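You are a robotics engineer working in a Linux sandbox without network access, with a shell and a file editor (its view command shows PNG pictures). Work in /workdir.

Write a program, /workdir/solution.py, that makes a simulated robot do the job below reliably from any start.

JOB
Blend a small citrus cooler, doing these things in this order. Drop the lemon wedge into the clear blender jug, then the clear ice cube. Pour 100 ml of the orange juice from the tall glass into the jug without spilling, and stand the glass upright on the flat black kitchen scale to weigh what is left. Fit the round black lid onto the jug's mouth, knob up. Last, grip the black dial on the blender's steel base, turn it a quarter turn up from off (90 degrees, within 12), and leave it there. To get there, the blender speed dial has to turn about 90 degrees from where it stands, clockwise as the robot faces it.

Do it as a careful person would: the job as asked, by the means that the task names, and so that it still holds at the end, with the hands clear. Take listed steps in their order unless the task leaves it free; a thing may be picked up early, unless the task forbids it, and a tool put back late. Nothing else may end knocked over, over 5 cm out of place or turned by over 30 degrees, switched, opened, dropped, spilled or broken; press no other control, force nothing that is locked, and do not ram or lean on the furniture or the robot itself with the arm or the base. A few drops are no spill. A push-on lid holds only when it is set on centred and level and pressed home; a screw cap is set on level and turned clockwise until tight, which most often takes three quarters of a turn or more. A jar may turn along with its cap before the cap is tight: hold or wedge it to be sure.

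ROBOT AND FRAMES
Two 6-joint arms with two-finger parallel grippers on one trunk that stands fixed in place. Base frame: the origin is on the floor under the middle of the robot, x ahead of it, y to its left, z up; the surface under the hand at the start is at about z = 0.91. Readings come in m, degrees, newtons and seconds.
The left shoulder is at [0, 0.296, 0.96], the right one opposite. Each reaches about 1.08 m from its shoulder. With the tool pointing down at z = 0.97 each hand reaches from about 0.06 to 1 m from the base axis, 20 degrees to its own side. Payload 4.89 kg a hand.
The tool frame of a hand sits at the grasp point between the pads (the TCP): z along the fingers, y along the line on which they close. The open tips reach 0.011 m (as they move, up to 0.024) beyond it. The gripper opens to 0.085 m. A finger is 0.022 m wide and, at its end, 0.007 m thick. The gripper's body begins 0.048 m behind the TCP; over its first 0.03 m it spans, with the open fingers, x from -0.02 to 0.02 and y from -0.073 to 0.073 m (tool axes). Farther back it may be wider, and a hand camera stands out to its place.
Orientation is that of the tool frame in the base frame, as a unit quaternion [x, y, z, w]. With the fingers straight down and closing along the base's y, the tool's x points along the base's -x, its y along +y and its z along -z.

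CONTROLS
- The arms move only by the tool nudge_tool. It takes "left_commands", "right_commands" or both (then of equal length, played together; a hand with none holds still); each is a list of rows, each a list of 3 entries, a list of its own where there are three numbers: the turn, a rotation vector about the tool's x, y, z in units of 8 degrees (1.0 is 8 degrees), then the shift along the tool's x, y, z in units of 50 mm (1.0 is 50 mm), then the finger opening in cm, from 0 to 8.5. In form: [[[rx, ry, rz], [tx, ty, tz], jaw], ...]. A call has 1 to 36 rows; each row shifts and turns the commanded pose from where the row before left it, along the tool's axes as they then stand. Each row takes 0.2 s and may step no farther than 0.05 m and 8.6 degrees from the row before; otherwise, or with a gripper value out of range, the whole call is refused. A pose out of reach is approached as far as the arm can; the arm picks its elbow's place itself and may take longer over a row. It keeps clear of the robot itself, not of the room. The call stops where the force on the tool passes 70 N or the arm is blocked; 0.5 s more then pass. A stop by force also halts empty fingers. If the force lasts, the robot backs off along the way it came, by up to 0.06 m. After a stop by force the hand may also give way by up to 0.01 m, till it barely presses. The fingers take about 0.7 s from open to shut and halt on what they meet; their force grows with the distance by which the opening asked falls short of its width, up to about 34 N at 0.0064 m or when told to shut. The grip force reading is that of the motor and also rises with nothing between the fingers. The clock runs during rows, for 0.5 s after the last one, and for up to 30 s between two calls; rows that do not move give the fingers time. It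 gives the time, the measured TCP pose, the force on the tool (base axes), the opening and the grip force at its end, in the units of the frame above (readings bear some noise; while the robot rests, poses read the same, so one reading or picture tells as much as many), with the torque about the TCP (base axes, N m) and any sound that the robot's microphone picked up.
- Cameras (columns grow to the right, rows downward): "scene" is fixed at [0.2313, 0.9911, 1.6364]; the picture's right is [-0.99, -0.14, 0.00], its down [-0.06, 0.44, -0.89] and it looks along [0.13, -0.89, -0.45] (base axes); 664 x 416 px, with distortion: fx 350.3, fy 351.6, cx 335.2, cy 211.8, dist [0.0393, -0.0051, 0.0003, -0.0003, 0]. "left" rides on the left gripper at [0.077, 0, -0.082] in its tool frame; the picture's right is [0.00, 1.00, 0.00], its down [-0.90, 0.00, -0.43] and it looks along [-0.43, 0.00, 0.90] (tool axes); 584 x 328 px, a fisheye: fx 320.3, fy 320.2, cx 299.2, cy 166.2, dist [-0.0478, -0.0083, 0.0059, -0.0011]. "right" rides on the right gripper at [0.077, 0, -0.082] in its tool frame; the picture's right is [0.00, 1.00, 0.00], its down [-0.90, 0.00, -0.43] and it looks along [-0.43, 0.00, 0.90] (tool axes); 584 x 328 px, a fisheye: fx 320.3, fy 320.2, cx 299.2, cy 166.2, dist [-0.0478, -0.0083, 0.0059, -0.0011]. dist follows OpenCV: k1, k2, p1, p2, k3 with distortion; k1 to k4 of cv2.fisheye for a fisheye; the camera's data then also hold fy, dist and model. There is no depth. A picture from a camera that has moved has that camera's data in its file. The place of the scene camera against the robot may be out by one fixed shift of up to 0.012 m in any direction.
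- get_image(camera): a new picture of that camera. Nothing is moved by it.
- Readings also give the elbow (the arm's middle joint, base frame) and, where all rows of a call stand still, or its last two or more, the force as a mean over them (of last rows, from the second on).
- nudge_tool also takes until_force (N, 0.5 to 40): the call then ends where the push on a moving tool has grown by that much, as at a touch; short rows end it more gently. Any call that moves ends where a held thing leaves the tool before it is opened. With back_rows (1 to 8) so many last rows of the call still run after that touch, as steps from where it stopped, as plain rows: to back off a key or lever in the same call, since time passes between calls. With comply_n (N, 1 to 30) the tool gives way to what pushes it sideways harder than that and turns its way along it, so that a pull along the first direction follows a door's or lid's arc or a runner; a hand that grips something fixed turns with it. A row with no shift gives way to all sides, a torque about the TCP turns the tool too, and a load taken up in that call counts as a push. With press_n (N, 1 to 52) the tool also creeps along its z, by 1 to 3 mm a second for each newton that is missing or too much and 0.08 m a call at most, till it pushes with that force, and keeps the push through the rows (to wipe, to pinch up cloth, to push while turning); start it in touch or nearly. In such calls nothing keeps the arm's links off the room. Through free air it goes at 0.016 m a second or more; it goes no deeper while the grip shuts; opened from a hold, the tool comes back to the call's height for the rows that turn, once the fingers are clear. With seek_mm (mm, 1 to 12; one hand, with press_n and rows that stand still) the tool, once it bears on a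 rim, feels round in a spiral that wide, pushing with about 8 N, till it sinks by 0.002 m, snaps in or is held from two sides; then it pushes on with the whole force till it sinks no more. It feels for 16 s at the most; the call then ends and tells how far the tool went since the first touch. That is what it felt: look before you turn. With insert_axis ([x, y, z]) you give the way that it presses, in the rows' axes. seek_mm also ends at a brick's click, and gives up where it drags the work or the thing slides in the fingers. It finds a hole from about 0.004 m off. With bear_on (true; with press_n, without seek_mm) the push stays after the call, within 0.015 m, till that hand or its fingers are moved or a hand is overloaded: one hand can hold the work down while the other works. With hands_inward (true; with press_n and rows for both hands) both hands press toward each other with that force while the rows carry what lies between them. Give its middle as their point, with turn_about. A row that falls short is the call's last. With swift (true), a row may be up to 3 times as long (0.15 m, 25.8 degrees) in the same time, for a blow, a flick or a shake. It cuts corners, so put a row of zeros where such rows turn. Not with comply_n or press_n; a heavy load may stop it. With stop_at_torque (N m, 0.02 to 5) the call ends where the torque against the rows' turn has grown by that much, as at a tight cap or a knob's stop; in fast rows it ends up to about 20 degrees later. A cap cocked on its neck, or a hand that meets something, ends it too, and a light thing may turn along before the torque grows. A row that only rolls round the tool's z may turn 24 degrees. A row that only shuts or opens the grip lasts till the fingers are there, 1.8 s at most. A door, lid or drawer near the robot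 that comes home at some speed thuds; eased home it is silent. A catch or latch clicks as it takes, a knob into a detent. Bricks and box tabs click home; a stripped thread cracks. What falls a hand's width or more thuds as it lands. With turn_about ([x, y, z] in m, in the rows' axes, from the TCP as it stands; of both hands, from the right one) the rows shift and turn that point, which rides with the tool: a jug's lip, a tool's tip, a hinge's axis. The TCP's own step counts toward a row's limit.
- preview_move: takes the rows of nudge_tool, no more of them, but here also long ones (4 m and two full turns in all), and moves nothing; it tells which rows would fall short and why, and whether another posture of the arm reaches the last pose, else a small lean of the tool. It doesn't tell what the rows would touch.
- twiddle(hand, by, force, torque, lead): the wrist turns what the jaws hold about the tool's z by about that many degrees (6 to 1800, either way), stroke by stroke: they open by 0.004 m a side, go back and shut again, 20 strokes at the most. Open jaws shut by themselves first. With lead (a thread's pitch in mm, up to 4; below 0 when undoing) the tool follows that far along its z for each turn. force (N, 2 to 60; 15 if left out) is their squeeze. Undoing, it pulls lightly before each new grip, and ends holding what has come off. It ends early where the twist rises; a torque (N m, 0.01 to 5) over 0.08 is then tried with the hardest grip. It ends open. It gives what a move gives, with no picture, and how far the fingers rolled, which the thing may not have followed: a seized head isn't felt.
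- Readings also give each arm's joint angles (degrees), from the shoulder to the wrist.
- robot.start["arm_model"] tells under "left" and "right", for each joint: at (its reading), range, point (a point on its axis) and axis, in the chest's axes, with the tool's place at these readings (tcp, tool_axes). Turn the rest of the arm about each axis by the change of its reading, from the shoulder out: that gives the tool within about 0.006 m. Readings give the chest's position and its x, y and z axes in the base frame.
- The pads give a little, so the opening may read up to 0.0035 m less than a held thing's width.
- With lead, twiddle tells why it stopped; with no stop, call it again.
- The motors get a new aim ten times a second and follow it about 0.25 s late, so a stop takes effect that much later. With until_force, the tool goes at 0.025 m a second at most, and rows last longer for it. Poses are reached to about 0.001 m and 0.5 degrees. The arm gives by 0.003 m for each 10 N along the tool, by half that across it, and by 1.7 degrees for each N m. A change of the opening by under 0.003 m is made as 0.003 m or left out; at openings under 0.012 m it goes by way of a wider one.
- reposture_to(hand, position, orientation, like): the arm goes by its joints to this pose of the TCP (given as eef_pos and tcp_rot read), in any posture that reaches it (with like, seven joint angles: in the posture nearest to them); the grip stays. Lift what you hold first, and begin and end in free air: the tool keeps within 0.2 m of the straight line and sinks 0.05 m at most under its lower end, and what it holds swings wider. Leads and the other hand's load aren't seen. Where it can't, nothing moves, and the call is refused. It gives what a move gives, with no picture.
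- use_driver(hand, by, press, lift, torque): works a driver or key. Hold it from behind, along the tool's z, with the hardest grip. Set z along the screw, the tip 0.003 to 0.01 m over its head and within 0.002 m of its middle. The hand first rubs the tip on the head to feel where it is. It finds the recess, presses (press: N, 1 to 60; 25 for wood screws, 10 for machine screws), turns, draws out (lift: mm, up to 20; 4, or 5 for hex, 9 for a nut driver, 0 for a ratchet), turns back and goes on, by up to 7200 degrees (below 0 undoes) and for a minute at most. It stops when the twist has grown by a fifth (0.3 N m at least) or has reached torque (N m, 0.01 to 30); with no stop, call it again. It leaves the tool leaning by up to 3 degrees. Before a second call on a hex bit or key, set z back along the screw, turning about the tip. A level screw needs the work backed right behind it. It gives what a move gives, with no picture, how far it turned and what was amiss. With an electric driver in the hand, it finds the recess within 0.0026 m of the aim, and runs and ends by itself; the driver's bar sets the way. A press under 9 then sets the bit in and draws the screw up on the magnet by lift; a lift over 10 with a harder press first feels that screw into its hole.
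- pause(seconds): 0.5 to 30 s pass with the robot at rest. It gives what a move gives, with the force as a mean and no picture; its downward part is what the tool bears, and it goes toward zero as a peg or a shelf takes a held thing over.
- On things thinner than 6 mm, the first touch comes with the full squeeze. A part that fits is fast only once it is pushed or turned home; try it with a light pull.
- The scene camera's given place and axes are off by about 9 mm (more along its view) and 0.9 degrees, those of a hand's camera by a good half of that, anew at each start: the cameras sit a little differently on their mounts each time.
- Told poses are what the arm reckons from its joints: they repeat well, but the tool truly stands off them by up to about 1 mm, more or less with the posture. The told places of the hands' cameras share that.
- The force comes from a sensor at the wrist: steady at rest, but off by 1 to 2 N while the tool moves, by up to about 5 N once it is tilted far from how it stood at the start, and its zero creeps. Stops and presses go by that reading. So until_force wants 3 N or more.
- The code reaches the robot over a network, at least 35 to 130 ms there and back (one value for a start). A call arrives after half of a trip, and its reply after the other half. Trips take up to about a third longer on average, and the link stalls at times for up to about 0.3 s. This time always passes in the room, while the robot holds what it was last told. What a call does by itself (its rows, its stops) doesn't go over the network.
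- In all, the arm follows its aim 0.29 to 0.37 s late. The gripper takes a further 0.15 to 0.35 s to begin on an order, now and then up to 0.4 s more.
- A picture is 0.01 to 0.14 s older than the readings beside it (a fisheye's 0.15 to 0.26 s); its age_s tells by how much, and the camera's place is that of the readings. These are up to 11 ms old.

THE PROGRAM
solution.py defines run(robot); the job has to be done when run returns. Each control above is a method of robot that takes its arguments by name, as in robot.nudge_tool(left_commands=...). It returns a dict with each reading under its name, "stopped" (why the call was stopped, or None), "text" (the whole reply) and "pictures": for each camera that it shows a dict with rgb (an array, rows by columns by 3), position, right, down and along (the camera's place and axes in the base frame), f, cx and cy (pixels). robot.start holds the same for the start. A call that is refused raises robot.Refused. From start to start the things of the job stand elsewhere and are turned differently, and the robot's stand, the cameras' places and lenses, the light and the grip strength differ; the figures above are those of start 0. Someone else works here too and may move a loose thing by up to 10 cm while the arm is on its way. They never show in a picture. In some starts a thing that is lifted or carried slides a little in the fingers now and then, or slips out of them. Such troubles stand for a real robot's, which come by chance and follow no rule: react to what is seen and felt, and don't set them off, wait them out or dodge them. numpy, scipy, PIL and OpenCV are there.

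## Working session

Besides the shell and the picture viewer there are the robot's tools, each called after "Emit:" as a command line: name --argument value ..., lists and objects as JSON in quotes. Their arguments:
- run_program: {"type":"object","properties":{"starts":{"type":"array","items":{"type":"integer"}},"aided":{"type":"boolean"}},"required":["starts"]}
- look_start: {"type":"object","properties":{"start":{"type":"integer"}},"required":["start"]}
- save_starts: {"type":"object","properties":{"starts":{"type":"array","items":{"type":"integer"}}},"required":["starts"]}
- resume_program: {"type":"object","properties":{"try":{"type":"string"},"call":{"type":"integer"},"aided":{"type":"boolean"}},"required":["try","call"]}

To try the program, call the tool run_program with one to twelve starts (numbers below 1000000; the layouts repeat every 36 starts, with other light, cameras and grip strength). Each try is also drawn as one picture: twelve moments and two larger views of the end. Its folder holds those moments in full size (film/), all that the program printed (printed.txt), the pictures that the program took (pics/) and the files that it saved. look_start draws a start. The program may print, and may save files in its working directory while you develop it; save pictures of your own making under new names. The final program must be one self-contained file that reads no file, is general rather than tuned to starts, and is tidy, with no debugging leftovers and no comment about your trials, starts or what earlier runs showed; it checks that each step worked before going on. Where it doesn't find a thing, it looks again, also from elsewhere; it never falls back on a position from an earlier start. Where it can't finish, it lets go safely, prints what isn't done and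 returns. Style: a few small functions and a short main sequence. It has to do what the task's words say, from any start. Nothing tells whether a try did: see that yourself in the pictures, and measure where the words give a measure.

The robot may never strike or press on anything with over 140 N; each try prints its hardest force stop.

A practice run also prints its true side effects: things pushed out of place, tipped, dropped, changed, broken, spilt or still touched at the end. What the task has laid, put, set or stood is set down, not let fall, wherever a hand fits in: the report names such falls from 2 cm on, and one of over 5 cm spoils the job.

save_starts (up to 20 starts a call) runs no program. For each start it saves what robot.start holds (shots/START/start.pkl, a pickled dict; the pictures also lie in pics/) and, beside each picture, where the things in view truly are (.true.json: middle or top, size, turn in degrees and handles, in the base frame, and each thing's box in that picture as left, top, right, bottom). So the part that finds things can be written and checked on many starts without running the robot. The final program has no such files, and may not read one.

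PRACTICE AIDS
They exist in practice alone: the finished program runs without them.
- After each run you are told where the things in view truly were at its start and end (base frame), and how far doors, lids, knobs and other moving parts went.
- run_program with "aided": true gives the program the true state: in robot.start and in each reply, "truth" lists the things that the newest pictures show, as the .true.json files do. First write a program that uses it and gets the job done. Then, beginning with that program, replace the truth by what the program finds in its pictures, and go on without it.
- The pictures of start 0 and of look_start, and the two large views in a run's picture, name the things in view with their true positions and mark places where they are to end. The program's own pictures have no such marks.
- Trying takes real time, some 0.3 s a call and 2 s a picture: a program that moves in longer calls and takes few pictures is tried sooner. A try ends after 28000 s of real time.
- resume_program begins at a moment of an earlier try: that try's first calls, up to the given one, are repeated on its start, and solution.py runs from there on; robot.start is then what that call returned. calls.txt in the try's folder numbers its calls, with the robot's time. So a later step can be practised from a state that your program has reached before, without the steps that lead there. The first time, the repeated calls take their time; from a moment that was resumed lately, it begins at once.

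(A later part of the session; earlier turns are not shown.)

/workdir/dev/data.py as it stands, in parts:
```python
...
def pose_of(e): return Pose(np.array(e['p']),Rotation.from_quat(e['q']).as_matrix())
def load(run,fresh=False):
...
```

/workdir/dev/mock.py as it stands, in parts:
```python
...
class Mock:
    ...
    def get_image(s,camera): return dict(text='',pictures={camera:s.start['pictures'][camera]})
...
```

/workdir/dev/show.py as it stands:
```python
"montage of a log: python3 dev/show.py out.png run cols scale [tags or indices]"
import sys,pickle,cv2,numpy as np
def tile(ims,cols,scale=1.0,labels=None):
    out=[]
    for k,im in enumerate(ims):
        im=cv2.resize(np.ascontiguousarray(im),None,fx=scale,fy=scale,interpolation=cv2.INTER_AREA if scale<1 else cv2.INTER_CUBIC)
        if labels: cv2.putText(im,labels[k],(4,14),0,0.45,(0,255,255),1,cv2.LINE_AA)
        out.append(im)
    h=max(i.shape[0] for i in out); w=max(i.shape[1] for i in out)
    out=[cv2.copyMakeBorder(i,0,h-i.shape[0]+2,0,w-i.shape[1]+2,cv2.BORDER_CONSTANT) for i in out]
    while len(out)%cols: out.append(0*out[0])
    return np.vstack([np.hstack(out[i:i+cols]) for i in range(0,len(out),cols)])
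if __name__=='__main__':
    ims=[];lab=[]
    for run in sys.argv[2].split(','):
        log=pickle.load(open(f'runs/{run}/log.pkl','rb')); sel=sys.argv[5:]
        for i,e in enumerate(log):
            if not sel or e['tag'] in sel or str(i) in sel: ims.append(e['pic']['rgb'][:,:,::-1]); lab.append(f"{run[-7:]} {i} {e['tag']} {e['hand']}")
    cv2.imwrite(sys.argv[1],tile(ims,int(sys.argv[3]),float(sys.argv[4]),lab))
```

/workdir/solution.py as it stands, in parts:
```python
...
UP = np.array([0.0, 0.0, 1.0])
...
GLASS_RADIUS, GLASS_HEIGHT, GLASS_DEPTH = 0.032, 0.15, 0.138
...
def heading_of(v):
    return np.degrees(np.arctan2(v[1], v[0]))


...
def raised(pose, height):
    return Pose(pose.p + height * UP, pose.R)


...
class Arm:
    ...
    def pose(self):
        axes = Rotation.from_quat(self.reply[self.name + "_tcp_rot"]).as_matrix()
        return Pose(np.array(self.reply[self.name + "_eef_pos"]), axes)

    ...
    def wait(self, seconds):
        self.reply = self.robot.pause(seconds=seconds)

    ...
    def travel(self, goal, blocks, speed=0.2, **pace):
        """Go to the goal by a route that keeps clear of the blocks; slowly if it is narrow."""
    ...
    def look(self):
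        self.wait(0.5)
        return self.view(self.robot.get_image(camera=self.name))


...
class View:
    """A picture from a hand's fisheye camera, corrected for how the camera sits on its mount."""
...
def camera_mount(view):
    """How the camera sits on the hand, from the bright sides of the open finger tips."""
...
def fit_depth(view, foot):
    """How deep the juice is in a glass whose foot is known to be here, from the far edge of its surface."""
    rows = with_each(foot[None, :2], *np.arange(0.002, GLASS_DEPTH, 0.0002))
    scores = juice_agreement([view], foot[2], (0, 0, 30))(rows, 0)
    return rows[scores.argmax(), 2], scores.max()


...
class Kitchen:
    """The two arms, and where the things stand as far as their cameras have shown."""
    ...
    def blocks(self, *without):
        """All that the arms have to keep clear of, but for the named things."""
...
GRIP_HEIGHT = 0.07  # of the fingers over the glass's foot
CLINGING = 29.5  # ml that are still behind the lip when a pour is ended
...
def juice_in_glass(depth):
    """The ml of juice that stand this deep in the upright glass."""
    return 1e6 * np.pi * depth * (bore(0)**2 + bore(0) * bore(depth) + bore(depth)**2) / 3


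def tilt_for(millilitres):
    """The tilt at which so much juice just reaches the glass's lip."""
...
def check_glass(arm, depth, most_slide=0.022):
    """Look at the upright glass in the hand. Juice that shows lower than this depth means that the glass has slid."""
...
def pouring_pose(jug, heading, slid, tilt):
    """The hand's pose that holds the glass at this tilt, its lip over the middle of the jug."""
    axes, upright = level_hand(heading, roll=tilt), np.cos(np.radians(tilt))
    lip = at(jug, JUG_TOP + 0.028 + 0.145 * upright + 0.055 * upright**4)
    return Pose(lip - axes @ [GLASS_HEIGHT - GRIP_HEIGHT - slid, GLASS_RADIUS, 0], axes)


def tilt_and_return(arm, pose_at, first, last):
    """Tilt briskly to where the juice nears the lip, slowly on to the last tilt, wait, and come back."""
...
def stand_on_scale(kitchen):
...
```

Emit:
resume_program --try "019_start402" --call 114 --aided true

```text
start 402: the program ran to its end; ended at 257 s after 82 calls; force stops 0; side effects: none; picture: runs/020_start402/film.png
truly, at the start (base frame, m): lemon wedge middle [0.442, -0.07, 0.918]; blender jug middle [0.6, -0.005, 1.163], turned -90.0 degrees; ice cube middle [0.501, 0.289, 0.922], turned -150.0 degrees; tall glass middle [0.576, -0.156, 0.985], turned 152.0 degrees; kitchen scale pan top [0.596, -0.3, 0.928], turned -90.0 degrees; blender lid middle [0.48, 0.15, 0.929], turned -90.0 degrees; blender speed dial middle [0.507, 0.02, 0.995], turned to 0.0 degrees (shut 0.0, open 120.0)
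truly, at the end (base frame, m): lemon wedge middle [0.577, 0.013, 1.095]; blender jug middle [0.6, -0.005, 1.163], turned -90.0 degrees; ice cube middle [0.634, 0.015, 1.099], turned -10.0 degrees; tall glass middle [0.599, -0.303, 1.003], turned 127.0 degrees; kitchen scale pan top [0.596, -0.3, 0.928], turned -90.0 degrees; blender lid middle [0.48, 0.15, 0.929], turned -90.0 degrees; blender speed dial middle [0.507, 0.02, 0.995], turned to 0.0 degrees (shut 0.0, open 120.0); kitchen scale tare button middle [0.492, -0.355, 0.929], slid to -0.0 (shut 0.0, open 0.002); kitchen scale middle [0.578, -0.3, 0.919], turned -90.0 degrees; blender middle [0.6, 0.02, 0.985], turned -90.0 degrees; blender cord middle [0.83, -0.08, 0.949]
truly, parts that move: blender speed dial turns from 0 (shut) to 120 (open) degrees: 0 at the start, 0 to 0 on the way, 0 at the end; kitchen scale tare button slides from 0 (shut) to 2 (open) mm: -0 at the start, -0 to -0 on the way, -0 at the end; kettle switch turns from 0 (shut) to 14 (open) degrees: 0 at the start, 0 to 0 on the way, 0 at the end; kettle lid turns from 0 (shut) to 82 (open) degrees: -0 at the start, -0 to -0 on the way, -0 at the end; top sink unit drawer slides from 0 (shut) to 475 (open) mm: 0 at the start, 0 to 0 on the way, 0 at the end; second sink unit drawer slides from 0 (shut) to 475 (open) mm: 0 at the start, 0 to 0 on the way, 0 at the end
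depth 0.0838 0.30 ml 210.3
up 136.6 roll 0.00 [22.8, 8.4, 0.0, 61.9, -19.6, -68.1, 0.0] 0 0.0607 31.6 [-0.15, 0.01, 0.21]
last 76.9358007869502
first 54.71 141.8 roll 54.72 [29.0, 6.4, 0.0, 71.6, -12.4, -73.8, 54.6] 55 0.0607 32.0 [-0.23, 0.01, 0.24]
last 75.44 147.8 roll 75.48 [29.7, 5.6, 0.0, 76.3, -7.6, -75.1, 75.6] 76 0.0607 31.7 [-0.19, -0.02, 0.21]
depth 0.0500 0.26 ml 121.0
up 155.6 roll 0.26 [22.8, 8.6, 0.0, 61.3, -20.3, -67.8, -0.1] 1 0.0607 31.5 [-0.14, 0.0, 0.14]
first 65.70 160.8 roll 65.72 [29.5, 5.9, 0.0, 74.2, -9.7, -74.5, 65.7] 66 0.0607 31.5 [-0.24, 0.01, 0.23]
last 76.94 166.7 roll 76.52 [29.4, 5.6, 0.0, 76.2, -8.1, -74.5, 76.5] 77 0.0607 31.3 [-0.17, -0.04, 0.27]
depth 0.0426 0.26 ml 102.3
up 174.6 roll 0.75 [23.0, 8.7, 0.0, 61.4, -20.2, -68.4, 0.5] 1 0.0607 31.3 [-0.16, 0.03, 0.17]
first 67.65 179.8 roll 67.14 [29.4, 5.7, 0.0, 74.6, -9.6, -74.3, 67.1] 68 0.0607 31.2 [-0.22, 0.0, 0.2]
last 76.94 185.7 roll 77.20 [29.5, 5.8, 0.0, 75.9, -8.3, -74.7, 77.1] 78 0.0607 31.5 [-0.18, -0.03, 0.22]
depth 0.0402 0.29 ml 96.2
up 193.5 roll 0.34 [22.8, 8.3, 0.0, 62.0, -19.4, -67.8, 0.2] 1 0.0607 31.8 [-0.17, 0.03, 0.22]
first 68.29 198.8 roll 68.04 [29.6, 5.8, 0.0, 74.7, -9.5, -74.8, 68.0] 68 0.0607 31.2 [-0.25, 0.04, 0.22]
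last 77.94 204.7 roll 77.84 [29.5, 5.7, 0.0, 76.1, -8.2, -74.7, 77.8] 78 0.0607 31.3 [-0.23, 0.01, 0.18]
depth 0.0358 0.32 ml 85.3
up 212.5 roll 0.36 [22.7, 8.5, 0.0, 61.5, -20.2, -67.8, 0.3] 1 0.0607 31.9 [-0.13, 0.0, 0.21]
first 69.47 217.8 roll 69.51 [29.5, 5.8, 0.0, 75.1, -9.0, -74.7, 69.5] 70 0.0607 31.6 [-0.19, -0.02, 0.17]
last 78.94 223.7 roll 78.95 [29.5, 5.6, 0.0, 76.6, -7.6, -74.7, 79.0] 79 0.0607 31.4 [-0.23, 0.02, 0.21]
depth 0.0324 0.35 ml 76.9
up 231.5 roll 0.18 [22.7, 8.5, 0.0, 61.7, -19.8, -67.8, -0.2] 0 0.0607 31.6 [-0.18, 0.06, 0.23]
127 ml of juice are in the jug.
```

Emit:
resume_program --try "019_start403" --call 113 --aided true

```text
start 403: the program ran to its end; ended at 257 s after 84 calls; force stops 0; side effects: none; picture: runs/021_start403/film.png
truly, at the start (base frame, m): lemon wedge middle [0.385, -0.018, 0.918]; blender jug middle [0.6, 0.045, 1.163], turned -90.0 degrees; ice cube middle [0.481, -0.025, 0.922], turned 149.0 degrees; tall glass middle [0.403, -0.145, 0.985], turned 6.0 degrees; kitchen scale pan top [0.596, -0.25, 0.928], turned -90.0 degrees; blender lid middle [0.5, 0.287, 0.929], turned 67.0 degrees; blender speed dial middle [0.507, 0.07, 0.995], turned to 0.0 degrees (shut 0.0, open 120.0)
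truly, at the end (base frame, m): lemon wedge middle [0.606, 0.101, 1.096]; blender jug middle [0.6, 0.045, 1.163], turned -90.0 degrees; ice cube middle [0.592, 0.036, 1.099], turned -14.0 degrees; tall glass middle [0.599, -0.252, 1.003], turned -26.0 degrees; kitchen scale pan top [0.596, -0.25, 0.928], turned -90.0 degrees; blender lid middle [0.5, 0.287, 0.929], turned 67.0 degrees; blender speed dial middle [0.507, 0.07, 0.995], turned to 0.0 degrees (shut 0.0, open 120.0); kitchen scale middle [0.578, -0.25, 0.919], turned -90.0 degrees; blender middle [0.6, 0.07, 0.985], turned -90.0 degrees; blender cord middle [0.83, -0.03, 0.949]
truly, parts that move: blender speed dial turns from 0 (shut) to 120 (open) degrees: 0 at the start, 0 to 0 on the way, 0 at the end; kitchen scale tare button slides from 0 (shut) to 2 (open) mm: -0 at the start, -0 to -0 on the way, -0 at the end; bottle cooler door turns from 0 (shut) to 112 (open) degrees: 0 at the start, 0 to 0 on the way, 0 at the end; kettle lid turns from 0 (shut) to 82 (open) degrees: -0 at the start, -0 to -0 on the way, -0 at the end
depth 0.0790 0.49 ml 197.3
up 135.7 roll 0.18 [28.7, 14.1, 0.0, 54.6, -21.5, -73.7, 0.1] 1 0.0611 22.8 [0.04, -0.12, -0.23]
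last 76.9358007869502
first 56.80 140.9 roll 56.84 [34.8, 12.0, 0.0, 65.6, -12.3, -79.8, 56.8] 56 0.0611 22.6 [-0.06, -0.06, -0.21]
last 75.44 146.8 roll 75.29 [35.0, 11.4, 0.0, 69.4, -8.8, -80.0, 75.4] 75 0.0611 22.9 [-0.01, -0.15, -0.19]
depth 0.0500 0.46 ml 121.0
up 154.7 roll 0.34 [28.9, 14.0, 0.0, 54.9, -21.2, -74.4, 0.3] 1 0.0611 22.1 [-0.05, -0.05, -0.27]
first 65.70 160.1 roll 65.41 [34.9, 11.9, 0.0, 67.0, -11.4, -79.6, 65.4] 65 0.0603 21.4 [-0.05, -0.12, -0.21]
last 76.94 166.0 roll 76.93 [35.1, 11.5, 0.0, 69.3, -9.2, -80.4, 77.0] 76 0.0603 21.1 [-0.01, -0.15, -0.17]
depth 0.0400 0.49 ml 95.7
up 174.0 roll 0.41 [28.8, 13.8, 0.0, 55.4, -20.6, -74.2, 0.4] 1 0.0603 20.3 [0.05, -0.13, -0.21]
first 68.34 179.3 roll 67.84 [35.0, 11.7, 0.0, 67.8, -10.5, -80.0, 67.9] 68 0.0603 21.2 [-0.03, -0.16, -0.25]
last 76.94 185.3 roll 77.38 [34.9, 11.4, 0.0, 69.4, -9.3, -79.8, 77.3] 77 0.0603 21.2 [0.0, -0.17, -0.29]
depth 0.0300 0.47 ml 71.0
up 193.2 roll 0.41 [28.8, 13.7, 0.0, 55.5, -20.5, -74.0, 0.4] 3 0.0603 21.4 [0.08, -0.14, -0.32]
first 71.05 198.4 roll 70.58 [35.1, 11.6, 0.0, 68.5, -9.9, -80.3, 70.6] 70 0.0603 20.9 [-0.05, -0.13, -0.17]
last 77.94 204.3 roll 77.97 [34.9, 11.5, 0.0, 69.3, -9.4, -80.0, 77.9] 77 0.0603 20.5 [0.02, -0.19, -0.26]
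depth 0.0294 0.45 ml 69.6
up 212.2 roll 0.36 [28.8, 14.0, 0.0, 55.0, -21.1, -74.1, 0.3] 3 0.0603 21.1 [0.0, -0.06, -0.37]
first 71.21 217.6 roll 70.76 [34.9, 11.5, 0.0, 68.5, -9.9, -79.8, 70.7] 70 0.0603 20.9 [-0.05, -0.11, -0.22]
last 78.94 223.5 roll 79.02 [35.0, 11.4, 0.0, 69.8, -8.9, -80.1, 79.1] 79 0.0603 20.9 [-0.03, -0.14, -0.28]
depth 0.0260 0.39 ml 61.3
up 231.3 roll 0.33 [28.7, 13.9, 0.0, 55.2, -20.7, -73.7, 0.4] 3 0.0603 20.8 [0.06, -0.12, -0.25]
116 ml of juice are in the jug.
```

```bash
cd /workdir; cat > dev/r5.py <<'E'


import pickle
def run(robot):
    robot.start['pictures']={c:robot.get_image(camera=c)['pictures'][c] for c in ('left','right')}
    k=Kitchen(robot); a=k.right; a.opening=0; a.taken_at=a.pose; log=[]
    heading=heading_of(a.pose.R[:,2]); p0=a.pose
    jug=(p0.p+p0.R@[0.08,GLASS_RADIUS,0])[:2]
    key=min(MOUNTS,key=lambda m:np.linalg.norm(np.subtract(m[0],p0.p))+abs(m[1]-robot.start['t'])); a.mounts=[np.array(key[2])]*5; print(key[3])
    def measure():
        a.wait(1.5); d=fit_depth(a.look(),a.pose.p-GRIP_HEIGHT*UP); print('depth %.4f %.2f'%d,'ml %.1f'%juice_in_glass(d[0]),a.gap); return d[0]
    d=measure(); last0=tilt_for(juice_in_glass(d)-100-CLINGING); print('last',last0)
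    pose_at=partial(pouring_pose,jug,heading,0); extras=(-0.7,-0.7,-0.7)
    if key[3]=='019_start399':
        pose_at=lambda t:raised(pouring_pose(jug+[-0.16,-0.03],0,0,t),-0.2); extras=(0,)
        k.places=dict(blender=jug); a.travel(pose_at(0),k.blocks(),speed=0.1,spin=20)
    for extra in extras:
        tilt_and_return(a,pose_at,tilt_for(juice_in_glass(d))-6,last0+extra); d=measure()
    k.places=dict(blender=jug,scale=np.r_[jug+[-0.022,-0.32],0]); check_glass(a,0,1)
    k.juice_to_keep=101.5; stand_on_scale(k)
E
cd dev; python3 - <<'E'
from data import *
M=[]
for run in ('019_start402','019_start429','019_start399','019_start408'):
    log=pickle.load(open(f'/workdir/runs/{run}/log.pkl','rb'))
    es=[e for e in log if e['hand']=='right' and e['gap']>0.084][:5]
    m=np.median([camera_mount(View(e['pic'],pose_of(e),e['gap'],np.zeros(6))) for e in es],axis=0)
    e=[e for e in log if 'check_glass' in e['tag']][1]; M.append((e['p'],e['t'],m.tolist(),run))
open('mounts.py','w').write('\nMOUNTS=%r\n'%M)
E
cd ..; cat src/*.py dev/mounts.py dev/r5.py > solution.py
```

```text
(no output)
```

Emit:
resume_program --try "019_start402" --call 114

```text
start 402: the program ran to its end; ended at 220 s after 53 calls; force stops 0; side effects: none; picture: runs/022_start402/film.png
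truly, at the start (base frame, m): lemon wedge middle [0.442, -0.07, 0.918]; blender jug middle [0.6, -0.005, 1.163], turned -90.0 degrees; ice cube middle [0.501, 0.289, 0.922], turned -150.0 degrees; tall glass middle [0.576, -0.156, 0.985], turned 152.0 degrees; kitchen scale pan top [0.596, -0.3, 0.928], turned -90.0 degrees; blender lid middle [0.48, 0.15, 0.929], turned -90.0 degrees; blender speed dial middle [0.507, 0.02, 0.995], turned to 0.0 degrees (shut 0.0, open 120.0)
truly, at the end (base frame, m): lemon wedge middle [0.577, 0.013, 1.095]; blender jug middle [0.6, -0.005, 1.163], turned -90.0 degrees; ice cube middle [0.634, 0.015, 1.099], turned -10.0 degrees; tall glass middle [0.6, -0.303, 1.003], turned 128.0 degrees; kitchen scale pan top [0.596, -0.3, 0.928], turned -90.0 degrees; blender lid middle [0.48, 0.15, 0.929], turned -90.0 degrees; blender speed dial middle [0.507, 0.02, 0.995], turned to 0.0 degrees (shut 0.0, open 120.0); kitchen scale tare button middle [0.492, -0.355, 0.929], slid to -0.0 (shut 0.0, open 0.002); kitchen scale middle [0.578, -0.3, 0.919], turned -90.0 degrees; blender middle [0.6, 0.02, 0.985], turned -90.0 degrees; blender cord middle [0.83, -0.08, 0.949]
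truly, parts that move: blender speed dial turns from 0 (shut) to 120 (open) degrees: 0 at the start, 0 to 0 on the way, 0 at the end; kitchen scale tare button slides from 0 (shut) to 2 (open) mm: -0 at the start, -0 to -0 on the way, -0 at the end
019_start402
depth 0.0804 0.59 ml 201.1 0.0607
last 76.98361556095149
depth 0.0440 0.59 ml 105.8 0.0607
depth 0.0412 0.65 ml 98.7 0.0607
depth 0.0394 0.67 ml 94.2 0.0607
108 ml of juice are in the jug.
```

Emit:
resume_program --try "019_start429" --call 114

```text
start 429: the program ran to its end; ended at 225 s after 53 calls; force stops 0; side effects: none; picture: runs/023_start429/film.png
truly, at the start (base frame, m): lemon wedge middle [0.375, 0.044, 0.918]; blender jug middle [0.55, 0.045, 1.163], turned -90.0 degrees; ice cube middle [0.384, -0.069, 0.922], turned -133.0 degrees; tall glass middle [0.358, -0.149, 0.985], turned 103.0 degrees; kitchen scale pan top [0.546, -0.25, 0.928], turned -90.0 degrees; blender lid middle [0.393, 0.3, 0.929], turned -21.0 degrees; blender speed dial middle [0.457, 0.07, 0.995], turned to 0.0 degrees (shut 0.0, open 120.0); kitchen scale tare button middle [0.442, -0.305, 0.929], slid to -0.0 (shut 0.0, open 0.002); kitchen scale middle [0.528, -0.25, 0.919], turned -90.0 degrees; blender drive middle [0.55, 0.07, 1.056], turned to 0.0 degrees (shut 0.0, open 180.0); blender middle [0.55, 0.07, 0.985], turned -90.0 degrees
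truly, at the end (base frame, m): lemon wedge middle [0.552, 0.04, 1.102]; blender jug middle [0.55, 0.045, 1.163], turned -90.0 degrees; ice cube middle [0.543, 0.104, 1.099], turned -70.0 degrees; tall glass middle [0.549, -0.251, 1.003], turned 75.0 degrees; kitchen scale pan top [0.546, -0.25, 0.928], turned -90.0 degrees; blender lid middle [0.393, 0.3, 0.929], turned -21.0 degrees; blender speed dial middle [0.457, 0.07, 0.995], turned to 0.0 degrees (shut 0.0, open 120.0); kitchen scale middle [0.528, -0.25, 0.919], turned -90.0 degrees; blender middle [0.55, 0.07, 0.985], turned -90.0 degrees; blender cord middle [0.78, -0.03, 0.949]; kettle lid middle [0.669, 0.485, 1.125], turned to -0.0 degrees (shut 0.0, open 82.0)
truly, parts that move: blender speed dial turns from 0 (shut) to 120 (open) degrees: 0 at the start, 0 to 0 on the way, 0 at the end; kitchen scale tare button slides from 0 (shut) to 2 (open) mm: -0 at the start, -0 to -0 on the way, -0 at the end; blender drive turns from 0 (shut) to 180 (open) degrees: 0 at the start, 0 to 0 on the way, 0 at the end; kettle lid turns from 0 (shut) to 82 (open) degrees: -0 at the start, -0 to -0 on the way, -0 at the end; kettle switch turns from 0 (shut) to 14 (open) degrees: 0 at the start, 0 to 0 on the way, 0 at the end; bottle cooler door turns from 0 (shut) to 112 (open) degrees: 0 at the start, 0 to 0 on the way, 0 at the end
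019_start429
depth 0.0814 0.58 ml 203.8 0.0608
last 76.67906964189987
depth 0.0484 0.57 ml 116.9 0.0608
depth 0.0450 0.53 ml 108.3 0.0608
depth 0.0446 0.56 ml 107.3 0.0608
94 ml of juice are in the jug.
```

Emit:
resume_program --try "019_start408" --call 110

```text
start 408: the program ran to its end; ended at 209 s after 53 calls; force stops 0; side effects: none; picture: runs/024_start408/film.png
truly, at the start (base frame, m): lemon wedge middle [0.346, -0.103, 0.918]; blender jug middle [0.55, 0.045, 1.163], turned -90.0 degrees; ice cube middle [0.384, 0.057, 0.922], turned -139.0 degrees; tall glass middle [0.472, -0.11, 0.985], turned 115.0 degrees; kitchen scale pan top [0.546, -0.25, 0.928], turned -90.0 degrees; blender lid middle [0.433, 0.381, 0.929], turned -63.0 degrees; blender speed dial middle [0.457, 0.07, 0.995], turned to 0.0 degrees (shut 0.0, open 120.0); kitchen scale tare button middle [0.442, -0.305, 0.929], slid to -0.0 (shut 0.0, open 0.002); kitchen scale middle [0.528, -0.25, 0.919], turned -90.0 degrees; blender drive middle [0.55, 0.07, 1.056], turned to 0.0 degrees (shut 0.0, open 180.0); blender middle [0.55, 0.07, 0.985], turned -90.0 degrees
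truly, at the end (base frame, m): lemon wedge middle [0.539, 0.099, 1.095]; blender jug middle [0.55, 0.045, 1.163], turned -90.0 degrees; ice cube middle [0.584, 0.065, 1.099], turned 78.0 degrees; tall glass middle [0.547, -0.25, 1.003], turned 85.0 degrees; kitchen scale pan top [0.546, -0.25, 0.928], turned -90.0 degrees; blender lid middle [0.433, 0.381, 0.929], turned -63.0 degrees; blender speed dial middle [0.457, 0.07, 0.995], turned to 0.0 degrees (shut 0.0, open 120.0); kitchen scale tare button middle [0.442, -0.305, 0.929], slid to -0.0 (shut 0.0, open 0.002); kitchen scale middle [0.528, -0.25, 0.919], turned -90.0 degrees; blender middle [0.55, 0.07, 0.985], turned -90.0 degrees; blender cord middle [0.78, -0.03, 0.949]; kettle lid middle [0.669, 0.485, 1.125], turned to -0.0 degrees (shut 0.0, open 82.0)
truly, parts that move: blender speed dial turns from 0 (shut) to 120 (open) degrees: 0 at the start, 0 to 0 on the way, 0 at the end; kitchen scale tare button slides from 0 (shut) to 2 (open) mm: -0 at the start, -0 to -0 on the way, -0 at the end; blender drive turns from 0 (shut) to 180 (open) degrees: 0 at the start, 0 to 0 on the way, 0 at the end; kettle lid turns from 0 (shut) to 82 (open) degrees: -0 at the start, -0 to -0 on the way, -0 at the end; bottle cooler door turns from 0 (shut) to 112 (open) degrees: 0 at the start, 0 to 0 on the way, 0 at the end; kettle switch turns from 0 (shut) to 14 (open) degrees: 0 at the start, 0 to 0 on the way, 0 at the end
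019_start408
depth 0.0800 0.60 ml 200.0 0.062
last 77.1067267467221
depth 0.0458 0.56 ml 110.3 0.062
depth 0.0436 0.61 ml 104.8 0.062
depth 0.0422 0.61 ml 101.2 0.062
99 ml of juice are in the jug.
```

Emit:
resume_program --try "019_start399" --call 119

```text
start 399: the program ran to its end; ended at 177 s after 38 calls; force stops 0; side effects: highball tipped; spilled 196 ml or g; something was spilt; picture: runs/025_start399/film.png
truly, at the start (base frame, m): lemon wedge middle [0.503, -0.026, 0.918]; blender jug middle [0.65, -0.005, 1.163], turned -90.0 degrees; ice cube middle [0.504, 0.072, 0.922], turned -116.0 degrees; tall glass middle [0.59, -0.15, 0.985], turned -90.0 degrees; kitchen scale pan top [0.646, -0.3, 0.928], turned -90.0 degrees; blender lid middle [0.509, 0.247, 0.929], turned -138.0 degrees; blender speed dial middle [0.557, 0.02, 0.995], turned to 0.0 degrees (shut 0.0, open 120.0)
truly, at the end (base frame, m): lemon wedge middle [0.672, 0.042, 1.095]; blender jug middle [0.65, -0.005, 1.163], turned -90.0 degrees; ice cube middle [0.629, 0.047, 1.099], turned -144.0 degrees; tall glass middle [0.592, -0.276, 0.959], turned -116.0 degrees; kitchen scale pan top [0.646, -0.3, 0.928], turned -90.0 degrees; blender lid middle [0.509, 0.247, 0.929], turned -138.0 degrees; blender speed dial middle [0.557, 0.02, 0.995], turned to 0.0 degrees (shut 0.0, open 120.0); kitchen scale middle [0.628, -0.3, 0.919], turned -90.0 degrees; blender middle [0.65, 0.02, 0.985], turned -90.0 degrees; blender cord middle [0.88, -0.08, 0.949]
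truly, parts that move: blender speed dial turns from 0 (shut) to 120 (open) degrees: 0 at the start, 0 to 0 on the way, 0 at the end; kettle switch turns from 0 (shut) to 14 (open) degrees: 0 at the start, 0 to 0 on the way, 0 at the end; top sink unit drawer slides from 0 (shut) to 475 (open) mm: 0 at the start, 0 to 0 on the way, 0 at the end; kitchen scale tare button slides from 0 (shut) to 2 (open) mm: -0 at the start, -0 to -0 on the way, -0 at the end
019_start399
depth 0.0802 0.64 ml 200.5 0.0614
last 77.04506959143963
depth 0.0566 0.48 ml 137.9 0.0599
The glass was set on the scale, but the camera does not confirm it.
188 ml of juice are in the jug.
```

```bash
cd /workdir; ls runs/025_start399/pics runs/025_start399/film; tail -42 runs/025_start399/calls.txt | tr '\n' ';'; cd dev; python3 - <<'E'
import glob,cv2
from show import tile
fs=sorted(glob.glob('/workdir/runs/025_start399/pics/*right.png'))[-4:]
fs+=[sorted(glob.glob(f'/workdir/runs/{r}/pics/*right.png'))[-1] for r in('022_start402','023_start429')]
cv2.imwrite('v.png',tile([cv2.imread(f) for f in fs],2,1.0,[f[14:] for f in fs]))
E
```

```text
runs/025_start399/film:
00_0s.png
01_16s.png
02_35s.png
03_49s.png
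04_60s.png
05_71s.png
06_90s.png
07_104s.png
08_119s.png
09_132s.png
10_161s.png
11_177s.png

runs/025_start399/pics:
139_right.json
139_right.png
140_left.json
140_left.png
141_right.json
141_right.png
145_right.json
145_right.png
159_right.json
159_right.png
162_right.json
162_right.png
168_right.json
168_right.png
182_right.json
182_right.png
116 125.4 s nudge_tool;117 127.5 s pause;118 128.5 s pause;119 128.6 s get_image;120 128.6 s get_image;121 128.7 s get_image;122 131.4 s pause;123 132.4 s pause;124 132.5 s get_image;125 132.6 s preview_move;126 132.6 s preview_move;127 136.1 s nudge_tool;128 136.1 s preview_move;129 141.0 s nudge_tool;130 141.0 s preview_move;131 148.3 s nudge_tool;132 148.4 s preview_move;133 151.8 s nudge_tool;134 153.9 s pause;135 154.9 s pause;136 155.0 s get_image;137 157.0 s pause;138 158.1 s pause;139 158.1 s get_image;140 158.2 s preview_move;141 158.2 s preview_move;142 160.9 s nudge_tool;143 162.0 s pause;144 162.0 s get_image;145 162.2 s preview_move;146 162.3 s preview_move;147 165.7 s nudge_tool;148 165.8 s preview_move;149 171.4 s nudge_tool;150 172.7 s nudge_tool;151 172.8 s preview_move;152 174.7 s nudge_tool;153 174.7 s preview_move;154 174.7 s preview_move;155 175.8 s nudge_tool;156 176.9 s pause;157 176.9 s get_image;
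```

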